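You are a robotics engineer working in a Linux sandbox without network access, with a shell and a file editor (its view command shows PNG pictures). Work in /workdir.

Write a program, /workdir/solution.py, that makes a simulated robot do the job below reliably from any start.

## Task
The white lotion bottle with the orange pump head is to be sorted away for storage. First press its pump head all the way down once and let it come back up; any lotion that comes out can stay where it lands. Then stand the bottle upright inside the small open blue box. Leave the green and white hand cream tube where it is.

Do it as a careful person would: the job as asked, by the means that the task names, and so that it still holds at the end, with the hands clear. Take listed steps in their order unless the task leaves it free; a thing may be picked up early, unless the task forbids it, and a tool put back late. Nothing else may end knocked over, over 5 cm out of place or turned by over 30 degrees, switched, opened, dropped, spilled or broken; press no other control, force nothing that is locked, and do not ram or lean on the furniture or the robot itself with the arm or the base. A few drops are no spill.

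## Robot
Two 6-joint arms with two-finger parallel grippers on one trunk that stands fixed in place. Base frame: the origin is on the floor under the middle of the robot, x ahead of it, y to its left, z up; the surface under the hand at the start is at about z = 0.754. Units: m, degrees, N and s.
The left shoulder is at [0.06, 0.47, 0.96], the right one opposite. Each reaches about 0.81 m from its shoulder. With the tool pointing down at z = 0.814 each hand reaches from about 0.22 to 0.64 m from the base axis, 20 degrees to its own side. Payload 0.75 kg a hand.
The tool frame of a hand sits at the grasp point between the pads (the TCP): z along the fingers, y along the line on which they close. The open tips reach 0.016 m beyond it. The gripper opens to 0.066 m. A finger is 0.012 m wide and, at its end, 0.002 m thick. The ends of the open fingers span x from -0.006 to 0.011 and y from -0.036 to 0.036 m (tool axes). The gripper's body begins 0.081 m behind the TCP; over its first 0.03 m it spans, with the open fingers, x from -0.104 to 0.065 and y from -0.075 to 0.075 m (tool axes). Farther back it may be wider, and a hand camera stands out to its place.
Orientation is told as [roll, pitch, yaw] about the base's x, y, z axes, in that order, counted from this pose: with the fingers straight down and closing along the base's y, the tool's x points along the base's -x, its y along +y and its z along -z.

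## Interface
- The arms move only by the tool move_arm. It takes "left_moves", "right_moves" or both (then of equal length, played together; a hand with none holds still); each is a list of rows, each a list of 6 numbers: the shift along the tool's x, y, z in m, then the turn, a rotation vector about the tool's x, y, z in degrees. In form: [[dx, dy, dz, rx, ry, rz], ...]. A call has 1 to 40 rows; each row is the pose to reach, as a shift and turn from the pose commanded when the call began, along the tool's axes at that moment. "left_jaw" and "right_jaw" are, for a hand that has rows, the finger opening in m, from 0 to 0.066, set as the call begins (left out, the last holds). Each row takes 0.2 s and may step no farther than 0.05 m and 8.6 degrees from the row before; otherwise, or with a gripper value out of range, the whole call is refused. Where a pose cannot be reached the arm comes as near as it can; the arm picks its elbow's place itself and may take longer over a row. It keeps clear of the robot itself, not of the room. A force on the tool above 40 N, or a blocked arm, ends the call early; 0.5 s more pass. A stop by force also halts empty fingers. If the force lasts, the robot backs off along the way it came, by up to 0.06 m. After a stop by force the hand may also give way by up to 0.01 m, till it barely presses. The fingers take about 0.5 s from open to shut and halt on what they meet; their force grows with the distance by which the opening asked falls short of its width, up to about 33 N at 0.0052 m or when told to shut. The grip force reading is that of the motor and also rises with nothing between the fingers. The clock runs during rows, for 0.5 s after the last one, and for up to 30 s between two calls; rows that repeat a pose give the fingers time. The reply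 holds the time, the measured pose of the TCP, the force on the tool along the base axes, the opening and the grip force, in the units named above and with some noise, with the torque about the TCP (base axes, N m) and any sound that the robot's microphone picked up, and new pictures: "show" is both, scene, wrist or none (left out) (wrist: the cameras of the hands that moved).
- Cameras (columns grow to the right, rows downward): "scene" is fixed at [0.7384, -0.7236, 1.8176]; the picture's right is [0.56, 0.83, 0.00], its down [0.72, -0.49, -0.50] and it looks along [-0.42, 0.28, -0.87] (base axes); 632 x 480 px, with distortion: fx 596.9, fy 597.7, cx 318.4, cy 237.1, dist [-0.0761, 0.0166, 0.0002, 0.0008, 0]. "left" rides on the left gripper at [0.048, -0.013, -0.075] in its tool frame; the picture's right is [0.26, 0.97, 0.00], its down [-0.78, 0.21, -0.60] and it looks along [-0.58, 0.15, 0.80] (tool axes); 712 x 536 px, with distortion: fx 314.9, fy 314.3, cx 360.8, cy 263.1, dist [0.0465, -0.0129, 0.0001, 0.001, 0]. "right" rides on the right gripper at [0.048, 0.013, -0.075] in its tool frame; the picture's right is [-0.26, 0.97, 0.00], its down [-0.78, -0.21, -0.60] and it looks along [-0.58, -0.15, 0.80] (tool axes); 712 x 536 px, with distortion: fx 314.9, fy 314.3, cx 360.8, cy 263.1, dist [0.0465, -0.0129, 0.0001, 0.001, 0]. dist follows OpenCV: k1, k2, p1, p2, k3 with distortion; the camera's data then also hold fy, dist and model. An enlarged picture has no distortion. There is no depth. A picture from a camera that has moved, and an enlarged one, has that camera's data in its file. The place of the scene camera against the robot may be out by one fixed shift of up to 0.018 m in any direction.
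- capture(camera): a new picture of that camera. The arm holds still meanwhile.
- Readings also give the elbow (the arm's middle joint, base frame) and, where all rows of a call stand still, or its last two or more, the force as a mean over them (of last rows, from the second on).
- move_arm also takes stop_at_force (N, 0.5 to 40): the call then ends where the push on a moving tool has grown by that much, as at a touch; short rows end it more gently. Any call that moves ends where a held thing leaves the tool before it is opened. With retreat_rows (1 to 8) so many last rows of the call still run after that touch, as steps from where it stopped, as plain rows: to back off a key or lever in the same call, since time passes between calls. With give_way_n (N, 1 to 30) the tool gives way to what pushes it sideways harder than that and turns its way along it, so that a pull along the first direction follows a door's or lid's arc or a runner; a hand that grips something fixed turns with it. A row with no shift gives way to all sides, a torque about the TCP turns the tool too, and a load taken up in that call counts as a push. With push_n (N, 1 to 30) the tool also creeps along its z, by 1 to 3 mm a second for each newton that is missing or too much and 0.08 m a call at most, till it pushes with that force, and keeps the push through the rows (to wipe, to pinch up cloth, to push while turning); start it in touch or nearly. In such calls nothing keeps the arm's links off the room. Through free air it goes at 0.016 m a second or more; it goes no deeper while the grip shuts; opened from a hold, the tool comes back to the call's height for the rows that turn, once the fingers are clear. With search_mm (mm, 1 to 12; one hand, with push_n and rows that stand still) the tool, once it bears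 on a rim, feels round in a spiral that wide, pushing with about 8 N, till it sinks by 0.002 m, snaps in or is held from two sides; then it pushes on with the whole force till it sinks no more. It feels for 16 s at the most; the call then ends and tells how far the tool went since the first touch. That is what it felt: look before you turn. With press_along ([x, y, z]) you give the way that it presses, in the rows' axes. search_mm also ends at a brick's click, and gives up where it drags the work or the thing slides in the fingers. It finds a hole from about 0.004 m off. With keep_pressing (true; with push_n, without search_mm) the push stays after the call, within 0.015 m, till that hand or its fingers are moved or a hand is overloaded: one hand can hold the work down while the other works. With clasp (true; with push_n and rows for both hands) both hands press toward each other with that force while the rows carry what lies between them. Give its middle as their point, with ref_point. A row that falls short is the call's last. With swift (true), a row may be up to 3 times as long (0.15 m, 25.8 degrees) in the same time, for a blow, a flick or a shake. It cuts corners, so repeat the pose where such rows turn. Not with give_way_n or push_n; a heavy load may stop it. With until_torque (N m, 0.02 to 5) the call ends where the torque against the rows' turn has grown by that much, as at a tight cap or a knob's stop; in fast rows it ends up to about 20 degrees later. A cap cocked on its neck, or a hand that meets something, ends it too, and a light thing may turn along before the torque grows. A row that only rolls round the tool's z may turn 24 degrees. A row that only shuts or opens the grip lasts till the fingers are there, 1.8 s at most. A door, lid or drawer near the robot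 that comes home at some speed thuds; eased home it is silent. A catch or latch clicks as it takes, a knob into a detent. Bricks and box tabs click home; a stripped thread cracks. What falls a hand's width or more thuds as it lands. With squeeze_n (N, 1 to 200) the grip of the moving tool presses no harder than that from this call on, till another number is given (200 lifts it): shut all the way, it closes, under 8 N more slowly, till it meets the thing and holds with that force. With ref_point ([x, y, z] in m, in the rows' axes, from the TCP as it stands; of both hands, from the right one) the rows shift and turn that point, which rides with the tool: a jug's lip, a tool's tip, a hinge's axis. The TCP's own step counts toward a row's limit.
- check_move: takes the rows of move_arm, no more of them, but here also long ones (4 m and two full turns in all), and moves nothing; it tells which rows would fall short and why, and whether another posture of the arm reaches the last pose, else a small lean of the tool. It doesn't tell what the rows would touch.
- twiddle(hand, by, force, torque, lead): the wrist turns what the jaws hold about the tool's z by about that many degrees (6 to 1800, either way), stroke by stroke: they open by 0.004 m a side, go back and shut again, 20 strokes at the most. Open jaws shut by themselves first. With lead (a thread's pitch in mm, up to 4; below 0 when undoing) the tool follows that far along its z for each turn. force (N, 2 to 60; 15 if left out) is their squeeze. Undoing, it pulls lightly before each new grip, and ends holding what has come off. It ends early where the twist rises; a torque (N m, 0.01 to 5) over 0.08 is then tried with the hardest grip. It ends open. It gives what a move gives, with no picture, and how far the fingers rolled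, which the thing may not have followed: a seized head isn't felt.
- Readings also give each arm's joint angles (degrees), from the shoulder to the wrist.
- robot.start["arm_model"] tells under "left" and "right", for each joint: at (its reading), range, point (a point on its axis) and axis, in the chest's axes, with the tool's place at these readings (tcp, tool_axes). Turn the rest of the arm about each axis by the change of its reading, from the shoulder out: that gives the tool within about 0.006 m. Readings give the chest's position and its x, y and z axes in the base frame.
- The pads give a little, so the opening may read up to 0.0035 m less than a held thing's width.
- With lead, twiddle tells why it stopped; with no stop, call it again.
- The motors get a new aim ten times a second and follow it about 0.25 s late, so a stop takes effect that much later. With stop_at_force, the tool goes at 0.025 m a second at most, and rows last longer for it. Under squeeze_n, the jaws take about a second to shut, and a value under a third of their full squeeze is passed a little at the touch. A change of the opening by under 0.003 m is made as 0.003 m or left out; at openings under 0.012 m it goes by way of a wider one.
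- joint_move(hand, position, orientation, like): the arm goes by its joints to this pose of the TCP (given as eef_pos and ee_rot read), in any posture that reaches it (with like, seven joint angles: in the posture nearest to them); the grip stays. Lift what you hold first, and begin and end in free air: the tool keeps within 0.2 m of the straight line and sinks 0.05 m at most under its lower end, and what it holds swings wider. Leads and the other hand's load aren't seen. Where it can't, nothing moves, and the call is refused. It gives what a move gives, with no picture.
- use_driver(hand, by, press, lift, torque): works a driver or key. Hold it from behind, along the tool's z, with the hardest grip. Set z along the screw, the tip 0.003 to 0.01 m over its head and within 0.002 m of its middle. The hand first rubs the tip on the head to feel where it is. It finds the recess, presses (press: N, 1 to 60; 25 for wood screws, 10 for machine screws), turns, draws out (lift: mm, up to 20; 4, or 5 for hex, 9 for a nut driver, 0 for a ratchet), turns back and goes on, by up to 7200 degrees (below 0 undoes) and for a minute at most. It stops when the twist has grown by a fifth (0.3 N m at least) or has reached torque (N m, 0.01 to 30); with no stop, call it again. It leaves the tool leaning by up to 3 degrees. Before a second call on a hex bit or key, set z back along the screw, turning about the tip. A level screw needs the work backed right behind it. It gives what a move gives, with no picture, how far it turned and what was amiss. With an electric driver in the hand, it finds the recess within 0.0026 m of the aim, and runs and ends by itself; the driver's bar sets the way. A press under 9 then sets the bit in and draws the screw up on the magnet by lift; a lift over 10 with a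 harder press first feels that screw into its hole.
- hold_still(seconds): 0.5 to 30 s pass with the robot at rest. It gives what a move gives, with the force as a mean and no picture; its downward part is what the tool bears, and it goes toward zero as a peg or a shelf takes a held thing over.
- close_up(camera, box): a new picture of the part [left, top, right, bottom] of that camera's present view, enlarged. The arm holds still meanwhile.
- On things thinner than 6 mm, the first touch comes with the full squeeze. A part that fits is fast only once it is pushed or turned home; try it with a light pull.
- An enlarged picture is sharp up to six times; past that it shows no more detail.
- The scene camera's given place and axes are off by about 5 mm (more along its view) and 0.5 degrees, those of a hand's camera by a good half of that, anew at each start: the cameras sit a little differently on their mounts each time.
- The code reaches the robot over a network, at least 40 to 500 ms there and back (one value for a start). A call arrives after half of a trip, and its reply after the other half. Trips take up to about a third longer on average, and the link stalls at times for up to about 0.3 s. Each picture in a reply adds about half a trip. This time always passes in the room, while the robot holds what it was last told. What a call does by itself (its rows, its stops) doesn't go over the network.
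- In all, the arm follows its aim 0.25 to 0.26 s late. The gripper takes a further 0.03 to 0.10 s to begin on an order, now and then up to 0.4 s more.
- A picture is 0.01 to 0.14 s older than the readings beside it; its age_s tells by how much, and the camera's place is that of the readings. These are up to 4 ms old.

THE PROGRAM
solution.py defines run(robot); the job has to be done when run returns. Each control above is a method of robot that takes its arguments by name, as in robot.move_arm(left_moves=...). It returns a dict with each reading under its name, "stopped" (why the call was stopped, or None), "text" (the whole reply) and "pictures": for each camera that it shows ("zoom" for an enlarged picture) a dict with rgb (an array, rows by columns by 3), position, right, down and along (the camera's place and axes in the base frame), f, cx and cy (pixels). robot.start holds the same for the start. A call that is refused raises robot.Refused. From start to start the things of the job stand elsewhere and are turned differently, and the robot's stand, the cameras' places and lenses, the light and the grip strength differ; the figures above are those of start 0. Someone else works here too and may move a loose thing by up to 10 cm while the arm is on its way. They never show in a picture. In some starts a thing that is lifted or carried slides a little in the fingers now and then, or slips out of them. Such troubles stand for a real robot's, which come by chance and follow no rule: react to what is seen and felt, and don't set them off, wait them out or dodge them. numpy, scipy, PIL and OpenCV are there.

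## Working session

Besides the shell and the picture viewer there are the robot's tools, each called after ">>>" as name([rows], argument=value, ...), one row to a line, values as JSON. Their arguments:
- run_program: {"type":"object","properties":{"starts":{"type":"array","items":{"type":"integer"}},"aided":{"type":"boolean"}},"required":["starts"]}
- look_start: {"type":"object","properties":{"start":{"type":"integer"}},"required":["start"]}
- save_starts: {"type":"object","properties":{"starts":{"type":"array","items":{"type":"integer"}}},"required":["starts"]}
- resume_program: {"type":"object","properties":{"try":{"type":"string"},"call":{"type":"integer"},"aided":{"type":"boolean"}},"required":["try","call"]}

Start 0 reads:
t: 0.0
left_eef_pos: [0.3963, 0.4705, 1.135]
left_ee_rot: [0.0, 0.8, -0.1]
left_ft_force: [-1.1, 0.1, -1.3]
left_wrist_torque: [0.04, -0.09, 0.02]
left_grip_width: 0.066
left_finger_force: 0.0
left_joint angles: [-0.1, -2.2, 0.0, 78.2, 0.0, 104.8, -0.2]
left_elbow: [0.108, 0.47, 1.2619]
right_eef_pos: [0.3273, -0.3985, 1.1387]
right_ee_rot: [-0.3, 0.4, 0.1]
right_ft_force: [-0.6, 0.1, -1.2]
right_wrist_torque: [-0.01, 0.0, -0.03]
right_grip_width: 0.066
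right_finger_force: 0.0
right_joint angles: [15.1, -13.6, 0.0, 89.6, -0.1, 104.5, 14.9]
right_elbow: [0.0479, -0.4731, 1.266]
chest position: [-0.0001, 0.0, 0.9599]
chest axes: [[1.0, 0.0001, 0.0], [-0.0001, 1.0, 0.0], [0.0, 0.0, 1.0]]
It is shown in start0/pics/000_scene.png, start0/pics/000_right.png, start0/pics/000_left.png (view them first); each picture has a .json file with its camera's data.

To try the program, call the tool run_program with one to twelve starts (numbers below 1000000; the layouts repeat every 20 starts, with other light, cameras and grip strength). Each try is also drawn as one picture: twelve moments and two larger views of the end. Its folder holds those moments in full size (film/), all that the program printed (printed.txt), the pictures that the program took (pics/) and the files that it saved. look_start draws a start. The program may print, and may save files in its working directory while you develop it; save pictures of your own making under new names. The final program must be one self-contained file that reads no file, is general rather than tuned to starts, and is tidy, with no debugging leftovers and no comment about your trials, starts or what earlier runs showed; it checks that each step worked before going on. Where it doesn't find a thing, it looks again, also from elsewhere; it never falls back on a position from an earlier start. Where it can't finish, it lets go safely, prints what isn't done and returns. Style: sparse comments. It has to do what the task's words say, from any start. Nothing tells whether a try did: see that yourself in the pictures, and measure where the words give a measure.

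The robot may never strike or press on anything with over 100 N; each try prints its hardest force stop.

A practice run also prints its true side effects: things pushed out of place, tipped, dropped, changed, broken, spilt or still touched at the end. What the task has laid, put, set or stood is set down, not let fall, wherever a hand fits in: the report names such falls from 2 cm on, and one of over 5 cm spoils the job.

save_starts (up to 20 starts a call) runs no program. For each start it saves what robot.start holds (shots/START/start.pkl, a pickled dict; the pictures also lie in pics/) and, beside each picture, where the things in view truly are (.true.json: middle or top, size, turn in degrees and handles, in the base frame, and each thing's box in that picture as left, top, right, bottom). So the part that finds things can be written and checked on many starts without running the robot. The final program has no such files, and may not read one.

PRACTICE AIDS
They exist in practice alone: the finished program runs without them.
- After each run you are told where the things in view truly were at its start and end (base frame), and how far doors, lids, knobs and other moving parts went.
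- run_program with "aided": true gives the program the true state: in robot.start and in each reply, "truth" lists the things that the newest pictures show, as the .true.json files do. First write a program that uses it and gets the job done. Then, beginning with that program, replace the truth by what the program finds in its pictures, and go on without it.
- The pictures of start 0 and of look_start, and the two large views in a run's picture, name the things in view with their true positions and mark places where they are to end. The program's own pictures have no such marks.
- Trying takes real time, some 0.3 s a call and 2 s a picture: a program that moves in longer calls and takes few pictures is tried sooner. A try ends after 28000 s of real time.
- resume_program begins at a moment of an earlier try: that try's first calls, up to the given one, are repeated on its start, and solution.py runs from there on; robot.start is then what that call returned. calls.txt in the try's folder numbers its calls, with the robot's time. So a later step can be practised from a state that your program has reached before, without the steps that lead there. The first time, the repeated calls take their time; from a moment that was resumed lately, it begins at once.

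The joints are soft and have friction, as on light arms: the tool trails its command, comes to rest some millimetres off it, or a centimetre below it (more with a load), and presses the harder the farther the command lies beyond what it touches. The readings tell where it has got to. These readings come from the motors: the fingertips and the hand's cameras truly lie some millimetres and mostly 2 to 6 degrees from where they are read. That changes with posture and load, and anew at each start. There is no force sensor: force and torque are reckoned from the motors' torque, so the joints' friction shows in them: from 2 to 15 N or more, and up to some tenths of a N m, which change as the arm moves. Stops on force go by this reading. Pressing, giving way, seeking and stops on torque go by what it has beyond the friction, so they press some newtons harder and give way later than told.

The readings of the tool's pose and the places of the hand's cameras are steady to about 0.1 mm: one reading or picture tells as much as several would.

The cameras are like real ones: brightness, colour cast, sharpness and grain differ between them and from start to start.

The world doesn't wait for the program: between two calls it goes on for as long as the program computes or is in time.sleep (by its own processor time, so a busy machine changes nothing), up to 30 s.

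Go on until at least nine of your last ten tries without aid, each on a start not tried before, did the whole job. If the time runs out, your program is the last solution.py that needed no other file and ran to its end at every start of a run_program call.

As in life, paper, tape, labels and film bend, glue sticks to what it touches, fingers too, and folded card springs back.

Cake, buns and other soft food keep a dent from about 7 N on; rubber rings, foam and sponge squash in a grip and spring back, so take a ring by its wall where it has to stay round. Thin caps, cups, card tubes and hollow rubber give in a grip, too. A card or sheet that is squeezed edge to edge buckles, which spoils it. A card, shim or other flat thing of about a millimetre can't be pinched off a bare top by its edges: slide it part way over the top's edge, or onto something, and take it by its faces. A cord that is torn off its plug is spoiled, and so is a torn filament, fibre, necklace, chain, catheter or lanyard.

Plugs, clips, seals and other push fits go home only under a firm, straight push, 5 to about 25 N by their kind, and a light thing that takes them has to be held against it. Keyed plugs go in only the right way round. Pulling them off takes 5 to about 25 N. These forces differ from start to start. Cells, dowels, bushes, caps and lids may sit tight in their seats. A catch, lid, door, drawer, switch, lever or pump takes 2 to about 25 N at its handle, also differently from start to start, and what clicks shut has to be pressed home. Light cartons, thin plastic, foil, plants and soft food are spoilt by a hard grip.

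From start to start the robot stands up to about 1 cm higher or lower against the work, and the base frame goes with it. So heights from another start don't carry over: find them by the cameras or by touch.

```bash
cd /workdir; ls -laR . | head -50; cat start0/pics/*.json
```

```text
.:
total 16
drwxr-xr-x  4 agent agent 4096 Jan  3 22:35 .
drwxr-xr-x 22 root  root  4096 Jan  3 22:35 ..
drwxr-xr-x  2 agent agent 4096 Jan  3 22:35 pics
drwxr-xr-x  3 agent agent 4096 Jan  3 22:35 start0

./pics:
total 8
drwxr-xr-x 2 agent agent 4096 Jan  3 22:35 .
drwxr-xr-x 4 agent agent 4096 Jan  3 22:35 ..

./start0:
total 12
drwxr-xr-x 3 agent agent 4096 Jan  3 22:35 .
drwxr-xr-x 4 agent agent 4096 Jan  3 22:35 ..
drwxr-xr-x 2 agent agent 4096 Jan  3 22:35 pics

./start0/pics:
total 1328
drwxr-xr-x 2 agent agent   4096 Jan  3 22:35 .
drwxr-xr-x 3 agent agent   4096 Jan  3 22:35 ..
-rw-r--r-- 1 agent agent    275 Jan  1  1970 000_left.json
-rw-r--r-- 1 agent agent 514802 Jan  1  1970 000_left.png
-rw-r--r-- 1 agent agent    277 Jan  1  1970 000_right.json
-rw-r--r-- 1 agent agent 407663 Jan  1  1970 000_right.png
-rw-r--r-- 1 agent agent    275 Jan  1  1970 000_scene.json
-rw-r--r-- 1 agent agent 410925 Jan  1  1970 000_scene.png
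{"position": [0.3493, 0.4576, 1.2108], "right": [-0.2543, 0.9672, 0.0047], "down": [0.7839, 0.2032, 0.5867], "along": [0.5664, 0.1529, -0.8097], "f": 314.9, "cx": 360.8, "cy": 263.1, "fy": 314.3, "dist": [0.0465, -0.0129, 0.0001, 0.001, 0], "model": "radial", "age_s": 0.041}{"position": [0.2798, -0.3852, 1.2125], "right": [0.2549, 0.967, -0.0049], "down": [0.7801, -0.2026, 0.5921], "along": [0.5715, -0.1547, -0.8058], "f": 314.9, "cx": 360.8, "cy": 263.1, "fy": 314.3, "dist": [0.0465, -0.0129, 0.0001, 0.001, 0], "model": "radial", "age_s": 0.044}{"position": [0.7384, -0.7236, 1.8176], "right": [0.5612, 0.8277, 0.0], "down": [0.716, -0.4855, -0.5017], "along": [-0.4152, 0.2816, -0.8651], "f": 596.9, "cx": 318.4, "cy": 237.1, "fy": 597.7, "dist": [-0.0761, 0.0166, 0.0002, 0.0008, 0], "model": "radial", "age_s": 0.033}
```

View /workdir/start0/pics/000_scene.png

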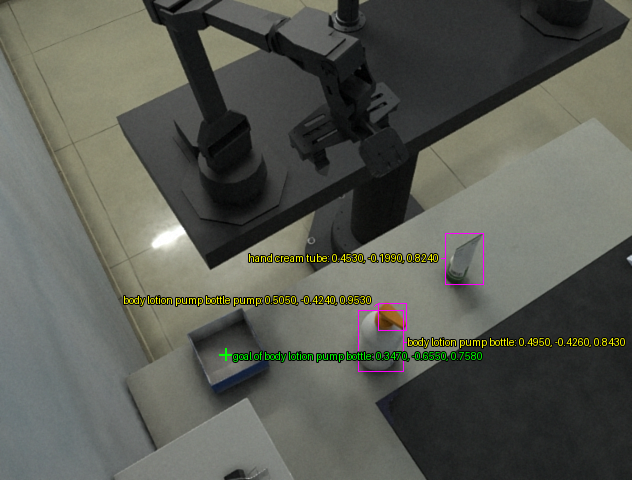

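View /workdir/start0/pics/000_right.png

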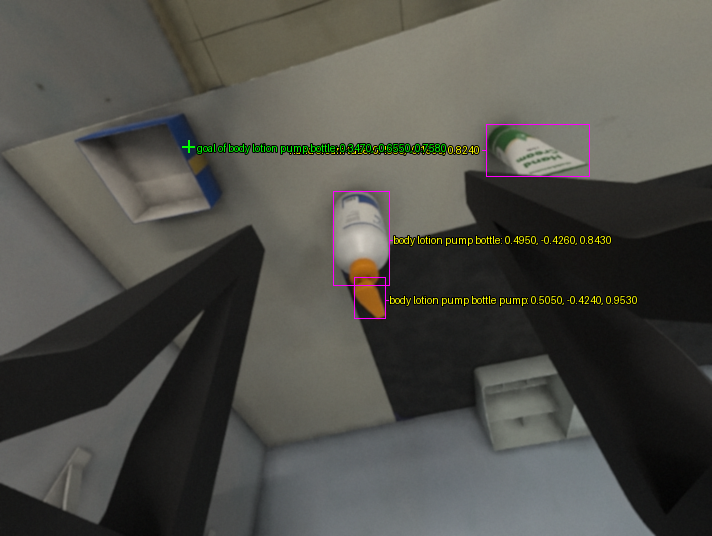

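View /workdir/start0/pics/000_left.png

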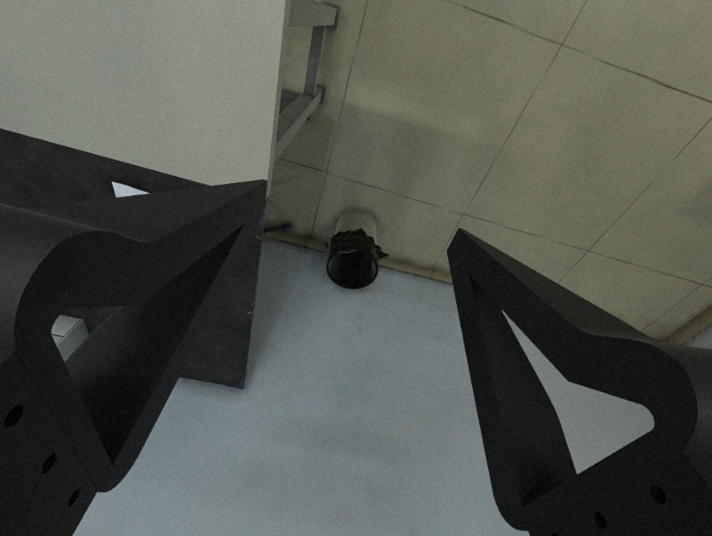

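>>> save_starts(starts=[0,1,2,3,4,5,6,7,8,9,10,11,12,13,14,15,16,17,18,19])

```text
shots/0: start.pkl, pics/000_scene.true.json, pics/000_right.true.json, pics/000_left.true.json
shots/1: start.pkl, pics/000_scene.true.json, pics/000_right.true.json, pics/000_left.true.json
shots/2: start.pkl, pics/000_scene.true.json, pics/000_right.true.json, pics/000_left.true.json
shots/3: start.pkl, pics/000_scene.true.json, pics/000_right.true.json, pics/000_left.true.json
shots/4: start.pkl, pics/000_scene.true.json, pics/000_right.true.json, pics/000_left.true.json
shots/5: start.pkl, pics/000_scene.true.json, pics/000_right.true.json, pics/000_left.true.json
shots/6: start.pkl, pics/000_scene.true.json, pics/000_right.true.json, pics/000_left.true.json
shots/7: start.pkl, pics/000_scene.true.json, pics/000_right.true.json, pics/000_left.true.json
shots/8: start.pkl, pics/000_scene.true.json, pics/000_right.true.json, pics/000_left.true.json
shots/9: start.pkl, pics/000_scene.true.json, pics/000_right.true.json, pics/000_left.true.json
shots/10: start.pkl, pics/000_scene.true.json, pics/000_right.true.json, pics/000_left.true.json
shots/11: start.pkl, pics/000_scene.true.json, pics/000_right.true.json, pics/000_left.true.json
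shots/12: start.pkl, pics/000_scene.true.json, pics/000_right.true.json, pics/000_left.true.json
shots/13: start.pkl, pics/000_scene.true.json, pics/000_right.true.json, pics/000_left.true.json
shots/14: start.pkl, pics/000_scene.true.json, pics/000_right.true.json, pics/000_left.true.json
shots/15: start.pkl, pics/000_scene.true.json, pics/000_right.true.json, pics/000_left.true.json
shots/16: start.pkl, pics/000_scene.true.json, pics/000_right.true.json, pics/000_left.true.json
shots/17: start.pkl, pics/000_scene.true.json, pics/000_right.true.json, pics/000_left.true.json
shots/18: start.pkl, pics/000_scene.true.json, pics/000_right.true.json, pics/000_left.true.json
shots/19: start.pkl, pics/000_scene.true.json, pics/000_right.true.json, pics/000_left.true.json
```

```bash
cd /workdir; ls shots/0/pics; cat shots/0/pics/*.true.json; echo; python3 -c "
import pickle,pprint
s=pickle.load(open('shots/0/start.pkl','rb'))
for k,v in s.items():
    if k!='pictures': print(k, ':', v)
for k,v in s['pictures'].items(): print(k,{a:(b if a!='rgb' else b.shape) for a,b in v.items()})
"; nproc; free -g; python3 -c "import cv2,scipy,numpy;print(cv2.__version__,scipy.__version__,numpy.__version__)"; pip list 2>/dev/null
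```

```text
000_left.json
000_left.png
000_left.true.json
000_right.json
000_right.png
000_right.true.json
000_scene.json
000_scene.png
000_scene.true.json
{"time_s": 0.0, "things": [{"name": "body lotion pump bottle pump", "centre": [0.505, -0.424, 0.953], "handles": [[0.495, -0.426, 0.959]], "moves": "slides", "axis": [0.0, 0.0, -1.0], "now": -0.0, "shut_open": [0.0, 0.013]}, {"name": "body lotion pump bottle", "centre": [0.495, -0.426, 0.843], "size": [0.072, 0.072, 0.177], "yaw": -169.0, "tilt": 0, "foot_top_z": [0.754, 0.931]}, {"name": "card box", "top": [0.347, -0.655, 0.758], "size": [0.104, 0.104], "yaw": 174.0}, {"name": "hand cream tube", "centre": [0.453, -0.199, 0.824], "size": [0.062, 0.04, 0.14], "yaw": -92.0, "tilt": 0, "foot_top_z": [0.754, 0.894]}]}{"time_s": 0.0, "things": [{"name": "body lotion pump bottle pump", "centre": [0.505, -0.424, 0.953], "handles": [[0.495, -0.426, 0.959]], "moves": "slides", "axis": [0.0, 0.0, -1.0], "now": -0.0, "shut_open": [0.0, 0.013], "box": [354, 277, 385, 318]}, {"name": "body lotion pump bottle", "centre": [0.495, -0.426, 0.843], "size": [0.072, 0.072, 0.177], "yaw": -169.0, "tilt": 0, "foot_top_z": [0.754, 0.931], "box": [333, 191, 389, 285]}, {"name": "card box", "top": [0.347, -0.655, 0.758], "size": [0.104, 0.104], "yaw": 174.0}, {"name": "hand cream tube", "centre": [0.453, -0.199, 0.824], "size": [0.062, 0.04, 0.14], "yaw": -92.0, "tilt": 0, "foot_top_z": [0.754, 0.894], "box": [486, 124, 589, 176]}]}{"time_s": 0.0, "things": [{"name": "body lotion pump bottle pump", "centre": [0.505, -0.424, 0.953], "handles": [[0.495, -0.426, 0.959]], "moves": "slides", "axis": [0.0, 0.0, -1.0], "now": -0.0, "shut_open": [0.0, 0.013], "box": [378, 303, 406, 330]}, {"name": "body lotion pump bottle", "centre": [0.495, -0.426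, 0.843], "size": [0.072, 0.072, 0.177], "yaw": -169.0, "tilt": 0, "foot_top_z": [0.754, 0.931], "box": [358, 310, 403, 371]}, {"name": "card box", "top": [0.347, -0.655, 0.758], "size": [0.104, 0.104], "yaw": 174.0}, {"name": "hand cream tube", "centre": [0.453, -0.199, 0.824], "size": [0.062, 0.04, 0.14], "yaw": -92.0, "tilt": 0, "foot_top_z": [0.754, 0.894], "box": [445, 233, 483, 284]}]}
stopped : None
text : t: 0.0
left_eef_pos: [0.3963, 0.4705, 1.135]
left_ee_rot: [0.0, 0.8, -0.1]
left_ft_force: [-1.1, 0.1, -1.3]
left_wrist_torque: [0.04, -0.09, 0.02]
left_grip_width: 0.066
left_finger_force: 0.0
left_joint angles: [-0.1, -2.2, 0.0, 78.2, 0.0, 104.8, -0.2]
left_elbow: [0.108, 0.47, 1.2619]
right_eef_pos: [0.3273, -0.3985, 1.1387]
right_ee_rot: [-0.3, 0.4, 0.1]
right_ft_force: [-0.6, 0.1, -1.2]
right_wrist_torque: [-0.01, 0.0, -0.03]
right_grip_width: 0.066
right_finger_force: 0.0
right_joint angles: [15.1, -13.6, 0.0, 89.6, -0.1, 104.5, 14.9]
right_elbow: [0.0479, -0.4731, 1.266]
chest position: [-0.0001, 0.0, 0.9599]
chest axes: [[1.0, 0.0001, 0.0], [-0.0001, 1.0, 0.0], [0.0, 0.0, 1.0]]
t : 0.0
left_eef_pos : [0.3963, 0.4705, 1.135]
left_ee_rot : [0.0, 0.8, -0.1]
left_ft_force : [-1.1, 0.1, -1.3]
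left_wrist_torque : [0.04, -0.09, 0.02]
left_grip_width : 0.066
left_finger_force : 0.0
left_joint angles : [-0.1, -2.2, 0.0, 78.2, 0.0, 104.8, -0.2]
left_elbow : [0.108, 0.47, 1.2619]
right_eef_pos : [0.3273, -0.3985, 1.1387]
right_ee_rot : [-0.3, 0.4, 0.1]
right_ft_force : [-0.6, 0.1, -1.2]
right_wrist_torque : [-0.01, 0.0, -0.03]
right_grip_width : 0.066
right_finger_force : 0.0
right_joint angles : [15.1, -13.6, 0.0, 89.6, -0.1, 104.5, 14.9]
right_elbow : [0.0479, -0.4731, 1.266]
chest position : [-0.0001, 0.0, 0.9599]
chest axes : [[1.0, 0.0001, 0.0], [-0.0001, 1.0, 0.0], [0.0, 0.0, 1.0]]
arm_model : {'left': {'at': [-0.08, -2.22, 0.0, 78.2, 0.0, 104.84, -0.21], 'range': [[-175.0, 175.0], [-104.0, 70.0], [0.0, 0.0], [2.0, 178.0], [-175.0, 175.0], [-105.0, 126.0], [-175.0, 175.0]], 'point': [[0.06, 0.47, -0.048], [0.06, 0.47, 0.0], [0.06, 0.47, 0.0], [0.1079, 0.4701, 0.3021], [0.3019, 0.4703, 0.3505], [0.399, 0.4705, 0.3748], [0.3975, 0.4705, 0.27]], 'axis': [[0.0, 0.0, -1.0], [-0.0013, 1.0, 0.0], [0.0, 0.0, 0.0], [-0.0013, 1.0, 0.0], [-0.9702, -0.0013, -0.2423], [-0.0013, 1.0, 0.0], [0.0142, 0.0, 0.9999]], 'slides': [False, False, False, False, False, False, False], 'tcp': [0.3962, 0.4705, 0.175], 'tool_axes': [[-0.9999, 0.0016, 0.0134], [0.0016, 1.0, 0.0], [-0.0134, 0.0, -0.9999]]}, 'right': {'at': [15.08, -13.61, 0.0, 89.58, -0.13, 104.53, 14.91], 'range': [[-175.0, 175.0], [-104.0, 70.0], [0.0, 0.0], [2.0, 178.0], [-175.0, 175.0], [-105.0, 126.0], [-175.0, 175.0]], 'point': [[0.06, -0.47, -0.0481], [0.06, -0.47, 0.0], [0.06, -0.47, 0.0], [0.0477, -0.4733, 0.3056], [0.2351, -0.4228, 0.3541], [0.3287, -0.3976, 0.3783], [0.3279, -0.3981, 0.2736]], 'axis': [[0.0, 0.0, 1.0], [-0.2602, 0.9656, 0.0], [0.0, 0.0, 0.0], [-0.2602, 0.9656, 0.0], [0.9368, 0.2524, 0.2424], [-0.2596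, 0.9657, -0.0023], [-0.0079, -0.0045, -1.0]], 'slides': [False, False, False, False, False, False, False], 'tcp': [0.3272, -0.3985, 0.1786], 'tool_axes': [[-1.0, -0.0016, 0.0071], [-0.0016, 1.0, -0.0045], [-0.0071, -0.0045, -1.0]]}}
scene {'position': array([ 0.7384, -0.7236,  1.8176]), 'right': array([0.5612, 0.8277, 0.    ]), 'down': array([ 0.716 , -0.4855, -0.5017]), 'along': array([-0.4152,  0.2816, -0.8651]), 'f': 596.9, 'cx': 318.4, 'cy': 237.1, 'fy': 597.7, 'dist': array([-0.0761,  0.0166,  0.0002,  0.0008,  0.    ]), 'model': 'radial', 'age_s': 0.033, 'rgb': (480, 632, 3)}
right {'position': array([ 0.2798, -0.3852,  1.2125]), 'right': array([ 0.2549,  0.967 , -0.0049]), 'down': array([ 0.7801, -0.2026,  0.5921]), 'along': array([ 0.5715, -0.1547, -0.8058]), 'f': 314.9, 'cx': 360.8, 'cy': 263.1, 'fy': 314.3, 'dist': array([ 0.0465, -0.0129,  0.0001,  0.001 ,  0.    ]), 'model': 'radial', 'age_s': 0.044, 'rgb': (536, 712, 3)}
left {'position': array([0.3493, 0.4576, 1.2108]), 'right': array([-0.2543,  0.9672,  0.0047]), 'down': array([0.7839, 0.2032, 0.5867]), 'along': array([ 0.5664,  0.1529, -0.8097]), 'f': 314.9, 'cx': 360.8, 'cy': 263.1, 'fy': 314.3, 'dist': array([ 0.0465, -0.0129,  0.0001,  0.001 ,  0.    ]), 'model': 'radial', 'age_s': 0.041, 'rgb': (536, 712, 3)}
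2
               total        used        free      shared  buff/cache   available
Mem:               3           0           3           0           0           3
Swap:              0           0           0
4.12.0 1.16.1 2.3.5
```

```bash
cd /workdir; mkdir -p v; python3 -c "
import pickle,numpy as np,cv2
for cam in ['scene','right']:
  for h in range(2):
    ims=[]
    for i in range(h*10,h*10+10):
        s=pickle.load(open(f'shots/{i}/start.pkl','rb'))
        im=np.ascontiguousarray(s['pictures'][cam]['rgb'][:,:,::-1]); im=cv2.resize(im,(500,380),interpolation=cv2.INTER_AREA)
        cv2.putText(im,str(i),(5,25),0,0.8,(0,255,255),2); ims.append(im)
    ims+= [ims[0]*0]*2
    cv2.imwrite(f'v/{cam}{h}.png',np.vstack([np.hstack(ims[r*4:r*4+4]) for r in range(3)]))
"
```

```text
(no output)
```

View /workdir/v/scene0.png

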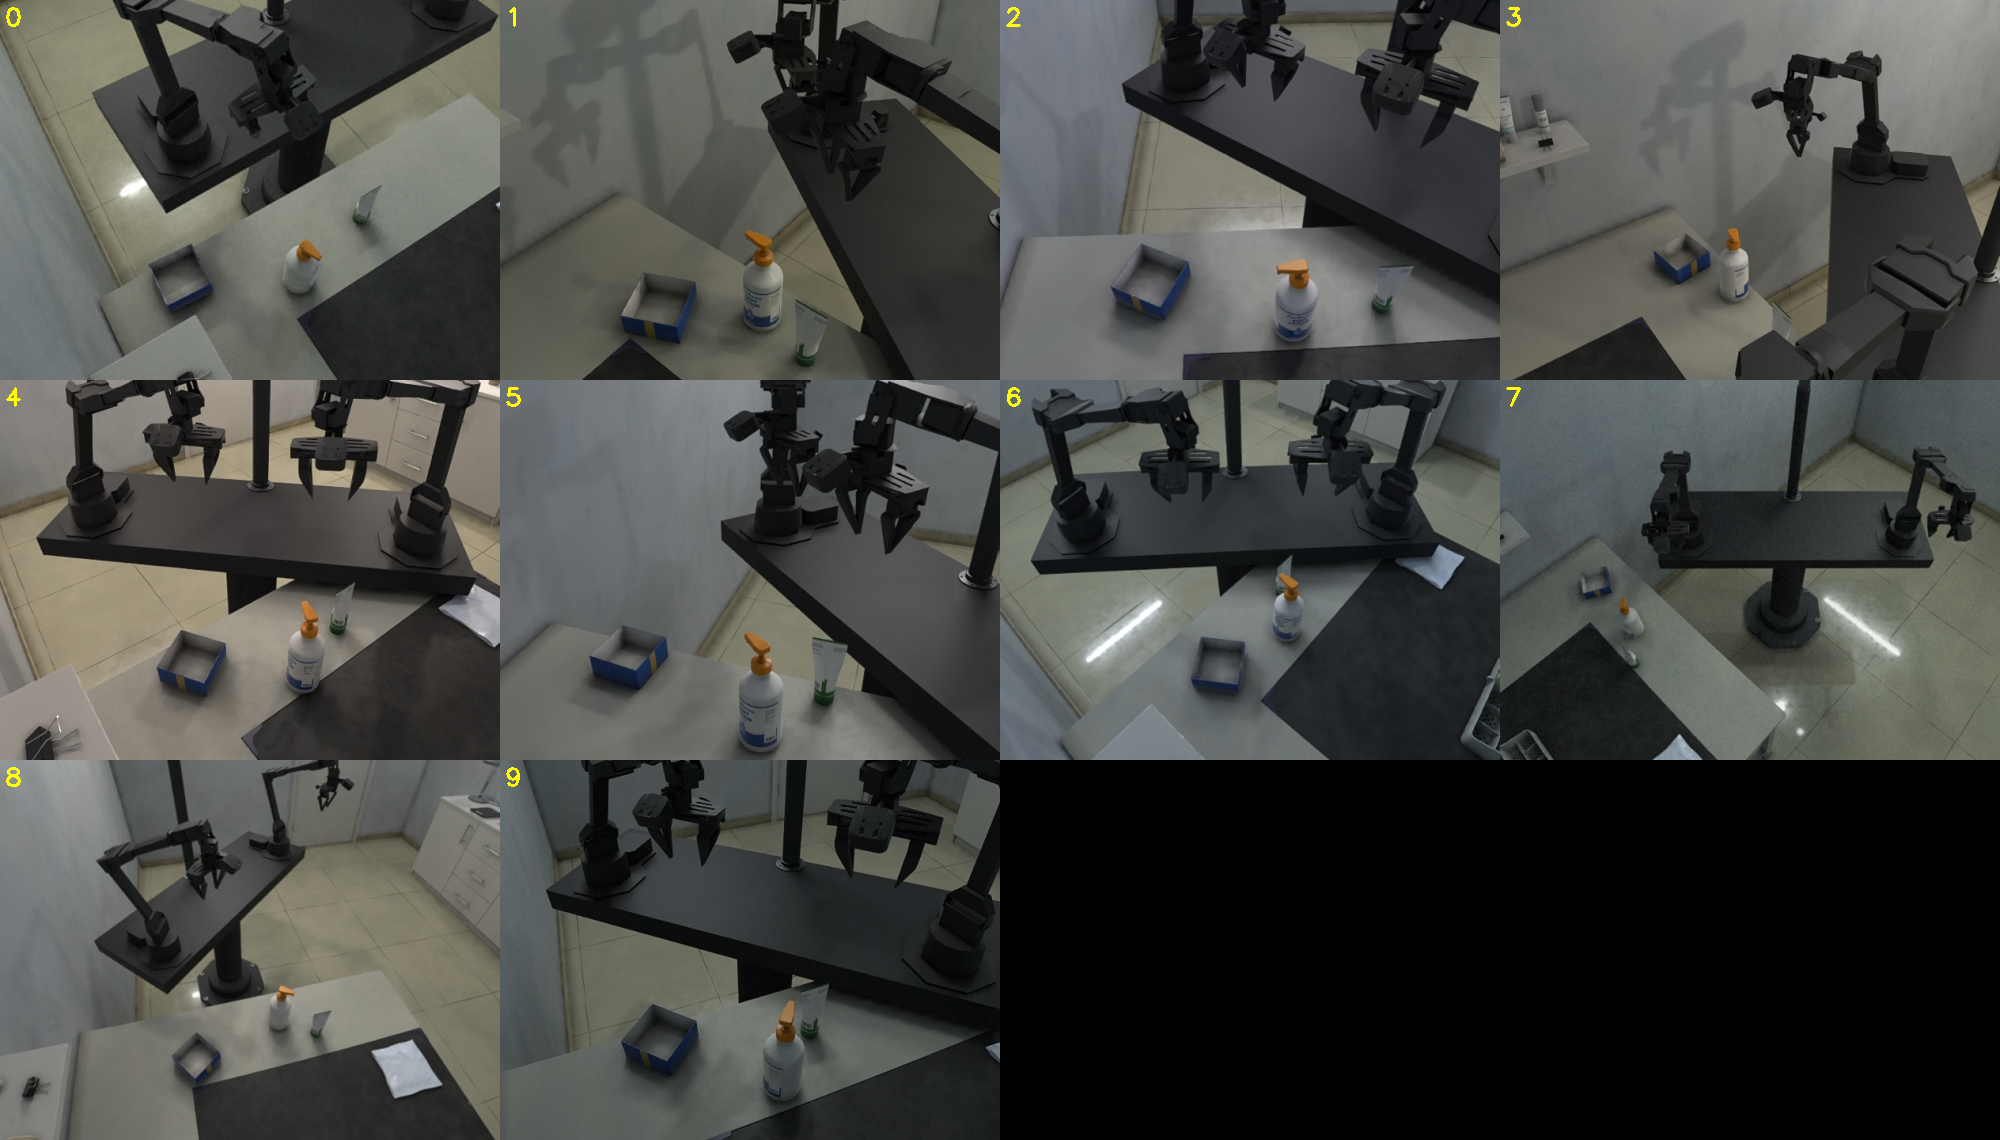

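View /workdir/v/scene1.png

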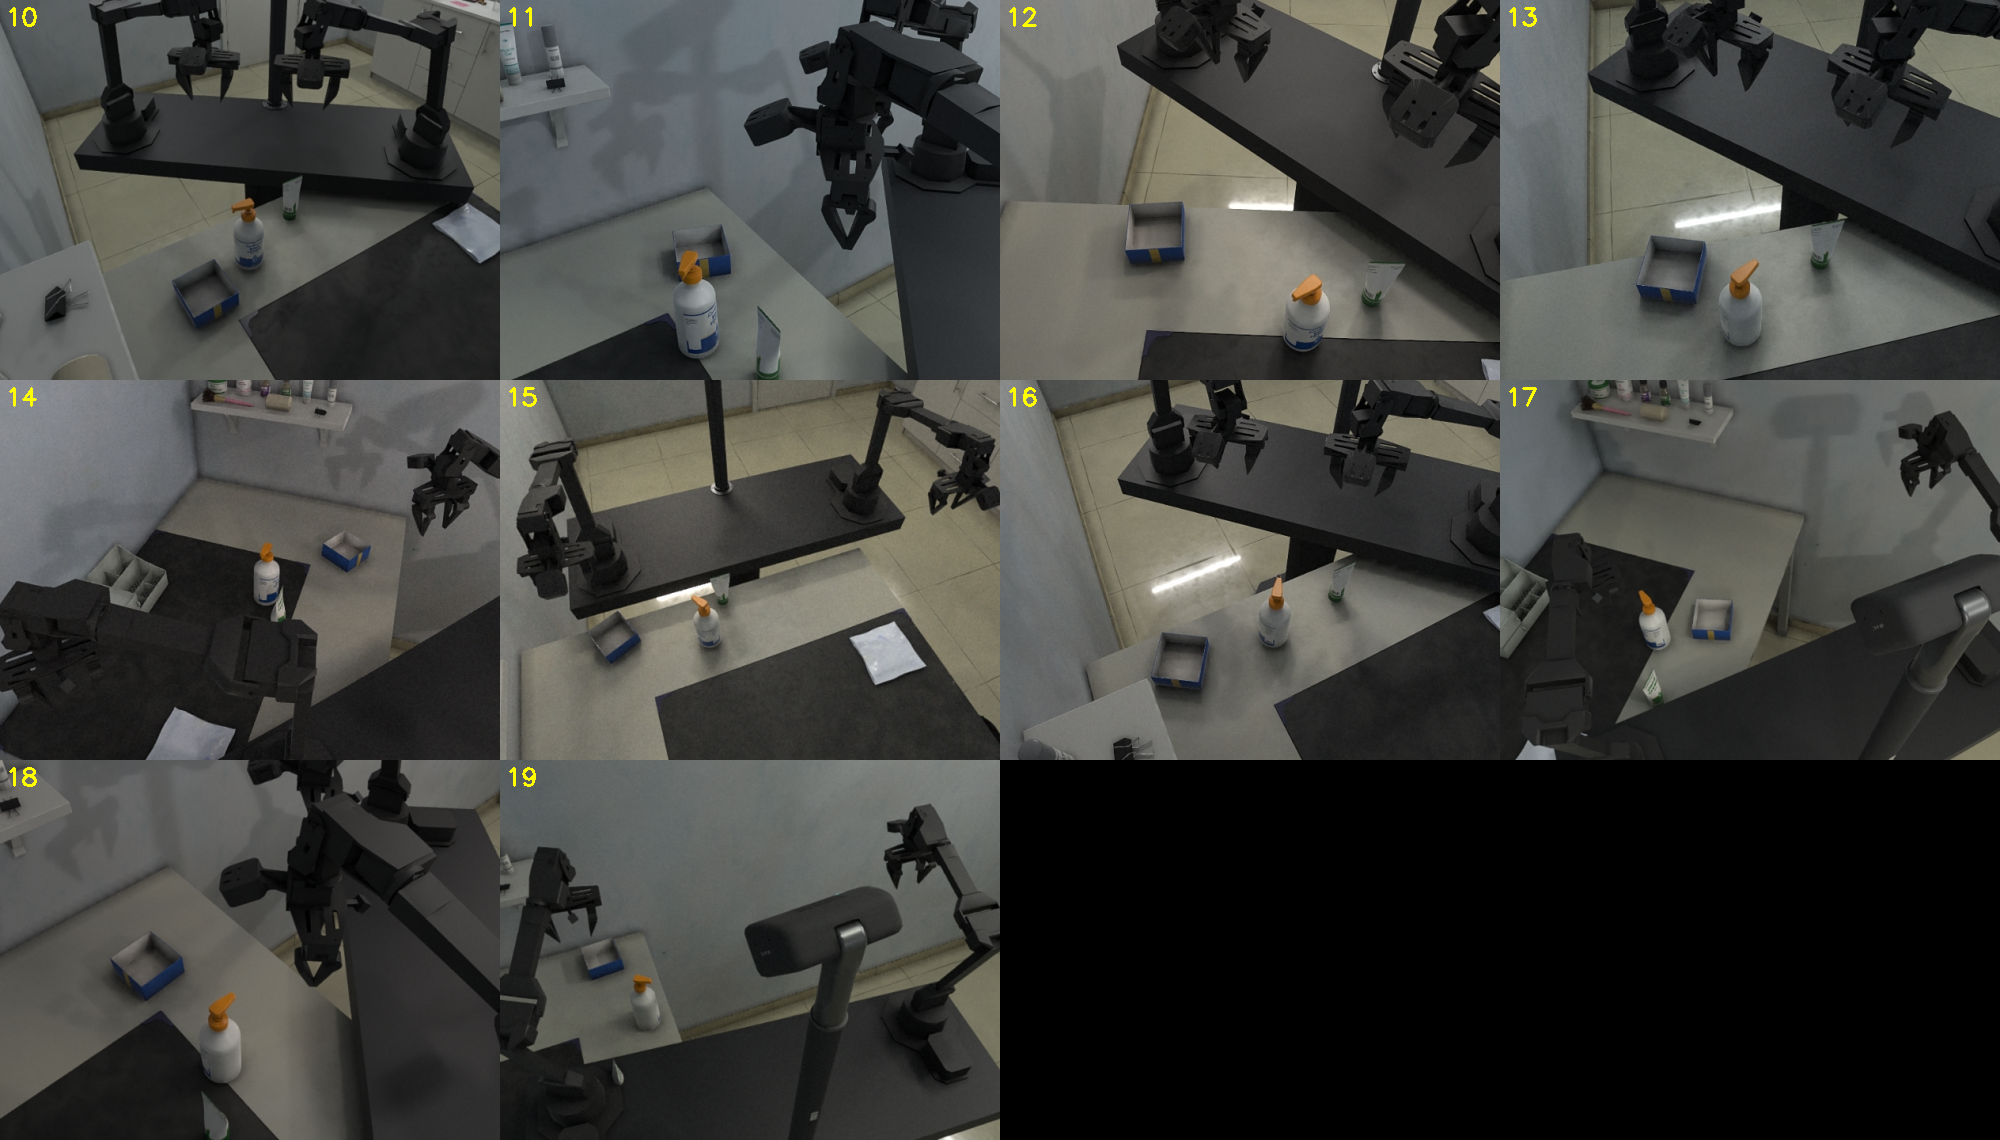

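View /workdir/v/right0.png

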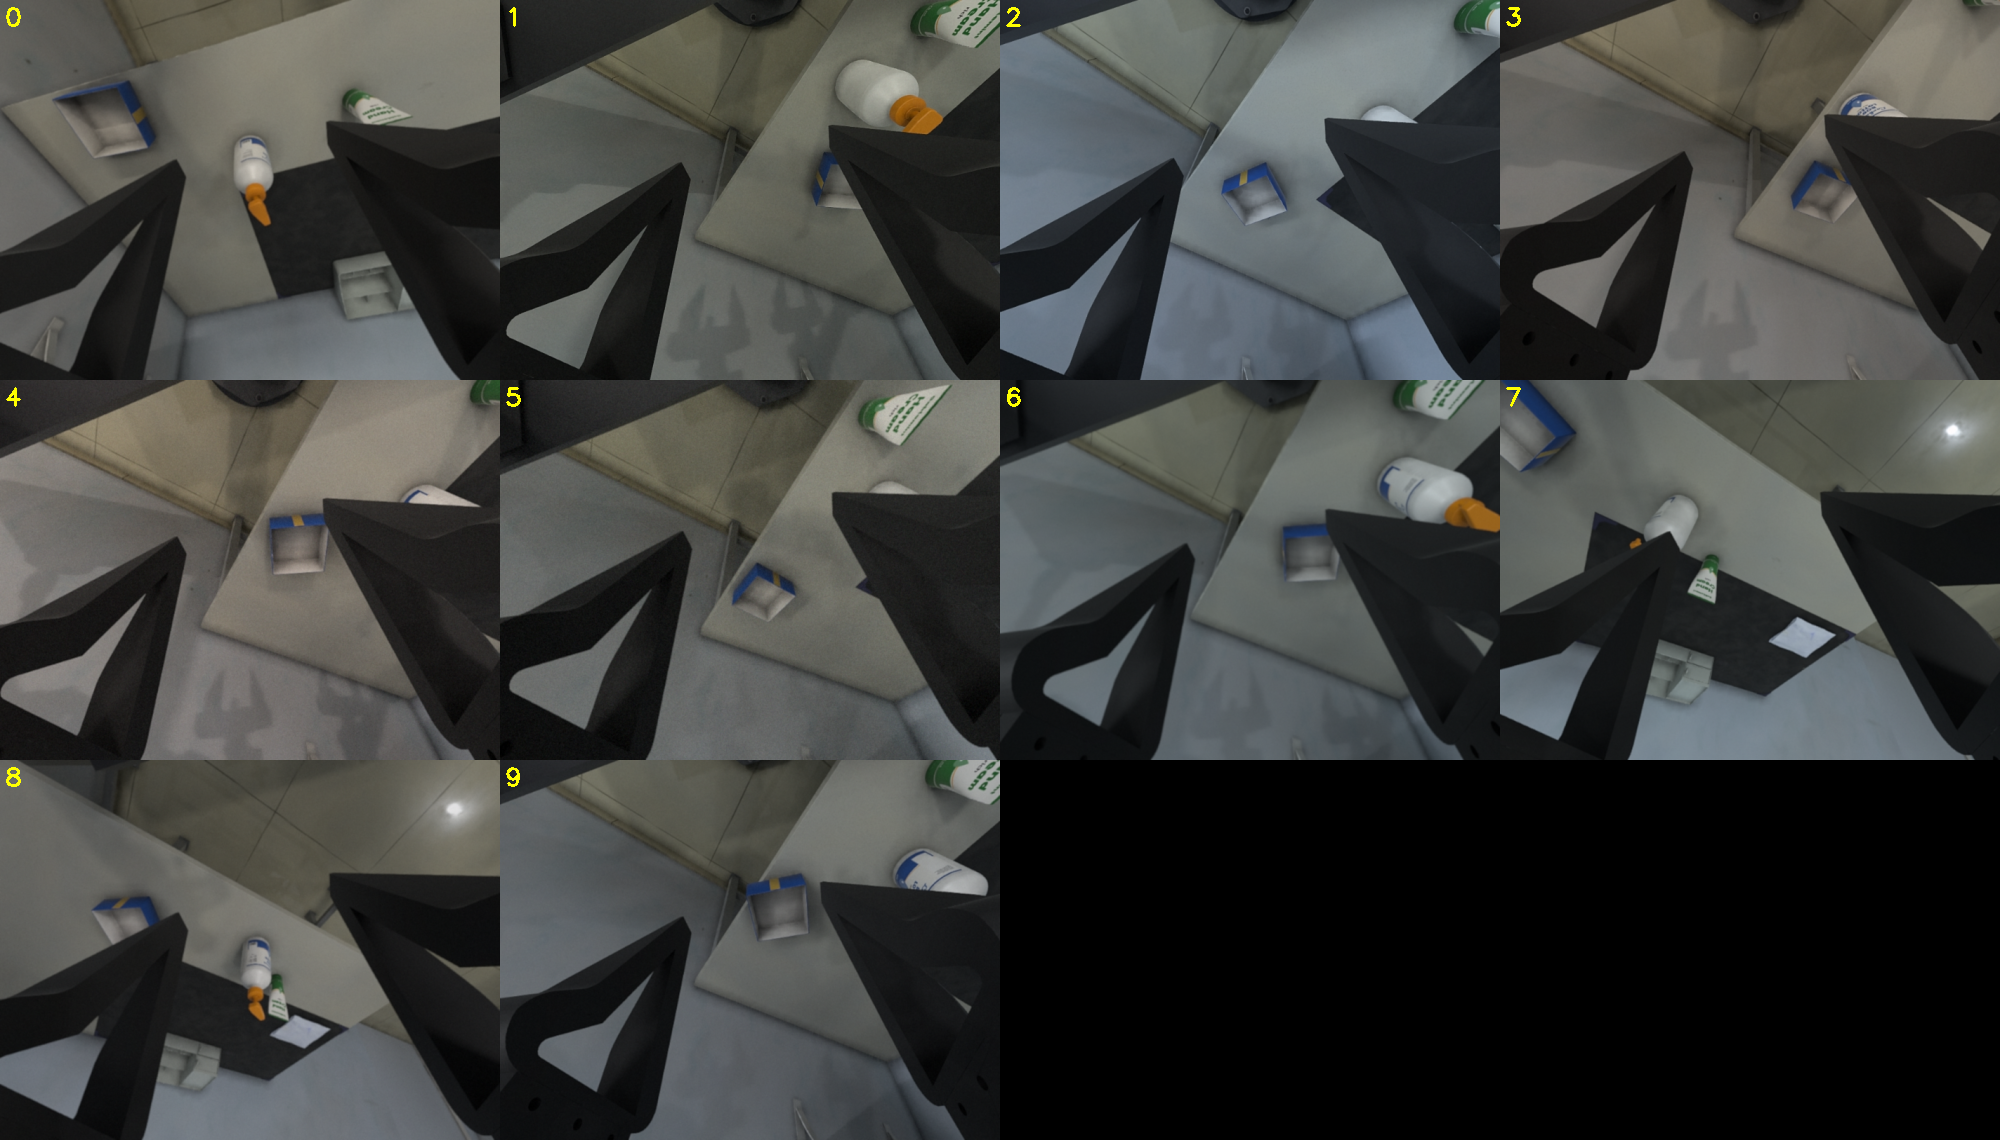

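View /workdir/v/right1.png

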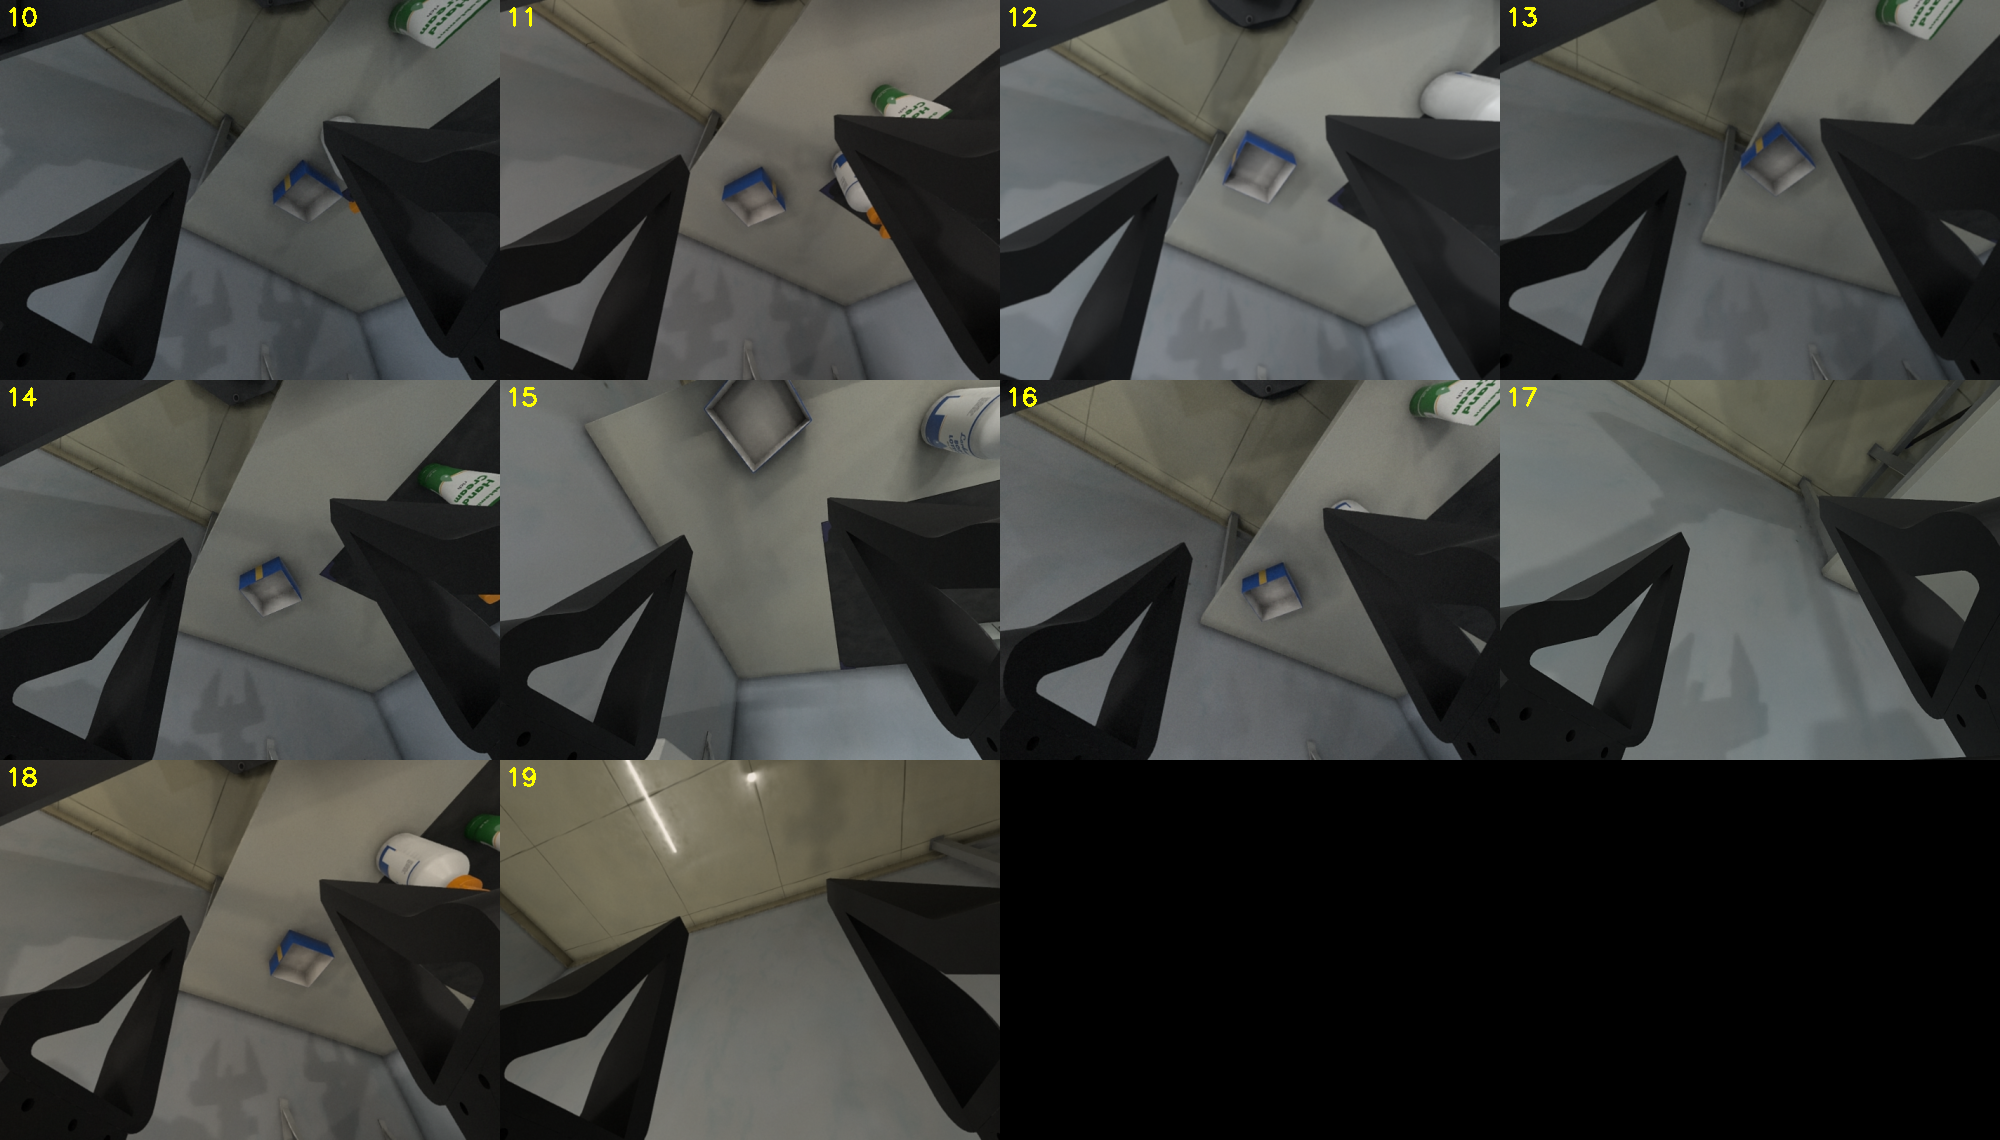

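```bash
cd /workdir; python3 -c "
import json,pickle,numpy as np
for i in range(20):
    t={}
    for c in ['scene','right','left']:
        for x in json.load(open(f'shots/{i}/pics/000_{c}.true.json'))['things']: t[x['name']]=x
    s=pickle.load(open(f'shots/{i}/start.pkl','rb'))
    p=t['body lotion pump bottle pump'];b=t['body lotion pump bottle'];x=t['card box'];u=t['hand cream tube']
    print(i,'pump',p['centre'],p['handles'],p['shut_open'],'bot',b['size'],b['yaw'],b['foot_top_z'],'box',x['top'],x['size'],x['yaw'],'tube',u['centre'],u['size'],u['yaw'],len(t))
for i in range(20):
    s=pickle.load(open(f'shots/{i}/start.pkl','rb'))
    print(i,s['right_eef_pos'],s['right_ee_rot'],s['left_eef_pos'],s['pictures']['scene']['position'],s['pictures']['scene']['along'],s['pictures']['scene']['f'],s['pictures']['right']['f'],s['pictures']['scene']['rgb'].shape,s['chest position'])
"
```

```text
0 pump [0.505, -0.424, 0.953] [[0.495, -0.426, 0.959]] [0.0, 0.013] bot [0.072, 0.072, 0.177] -169.0 [0.754, 0.931] box [0.347, -0.655, 0.758] [0.104, 0.104] 174.0 tube [0.453, -0.199, 0.824] [0.062, 0.04, 0.14] -92.0 4
1 pump [0.365, 0.04, 0.944] [[0.359, 0.048, 0.951]] [0.0, 0.013] bot [0.072, 0.072, 0.177] 128.0 [0.746, 0.923] box [0.549, 0.0, 0.75] [0.104, 0.104] -25.0 tube [0.305, 0.154, 0.816] [0.062, 0.04, 0.14] -51.0 4
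2 pump [0.456, 0.13, 0.944] [[0.449, 0.137, 0.95]] [0.0, 0.013] bot [0.072, 0.072, 0.177] 134.0 [0.745, 0.922] box [0.548, -0.131, 0.749] [0.104, 0.104] -77.0 tube [0.311, 0.255, 0.815] [0.062, 0.04, 0.14] -51.0 5Traceback (most recent call last):
  File "<string>", line 8, in <module>
    p=t['body lotion pump bottle pump'];b=t['body lotion pump bottle'];x=t['card box'];u=t['hand cream tube']
                                                                                         ~^^^^^^^^^^^^^^^^^^^
KeyError: 'hand cream tube'
```

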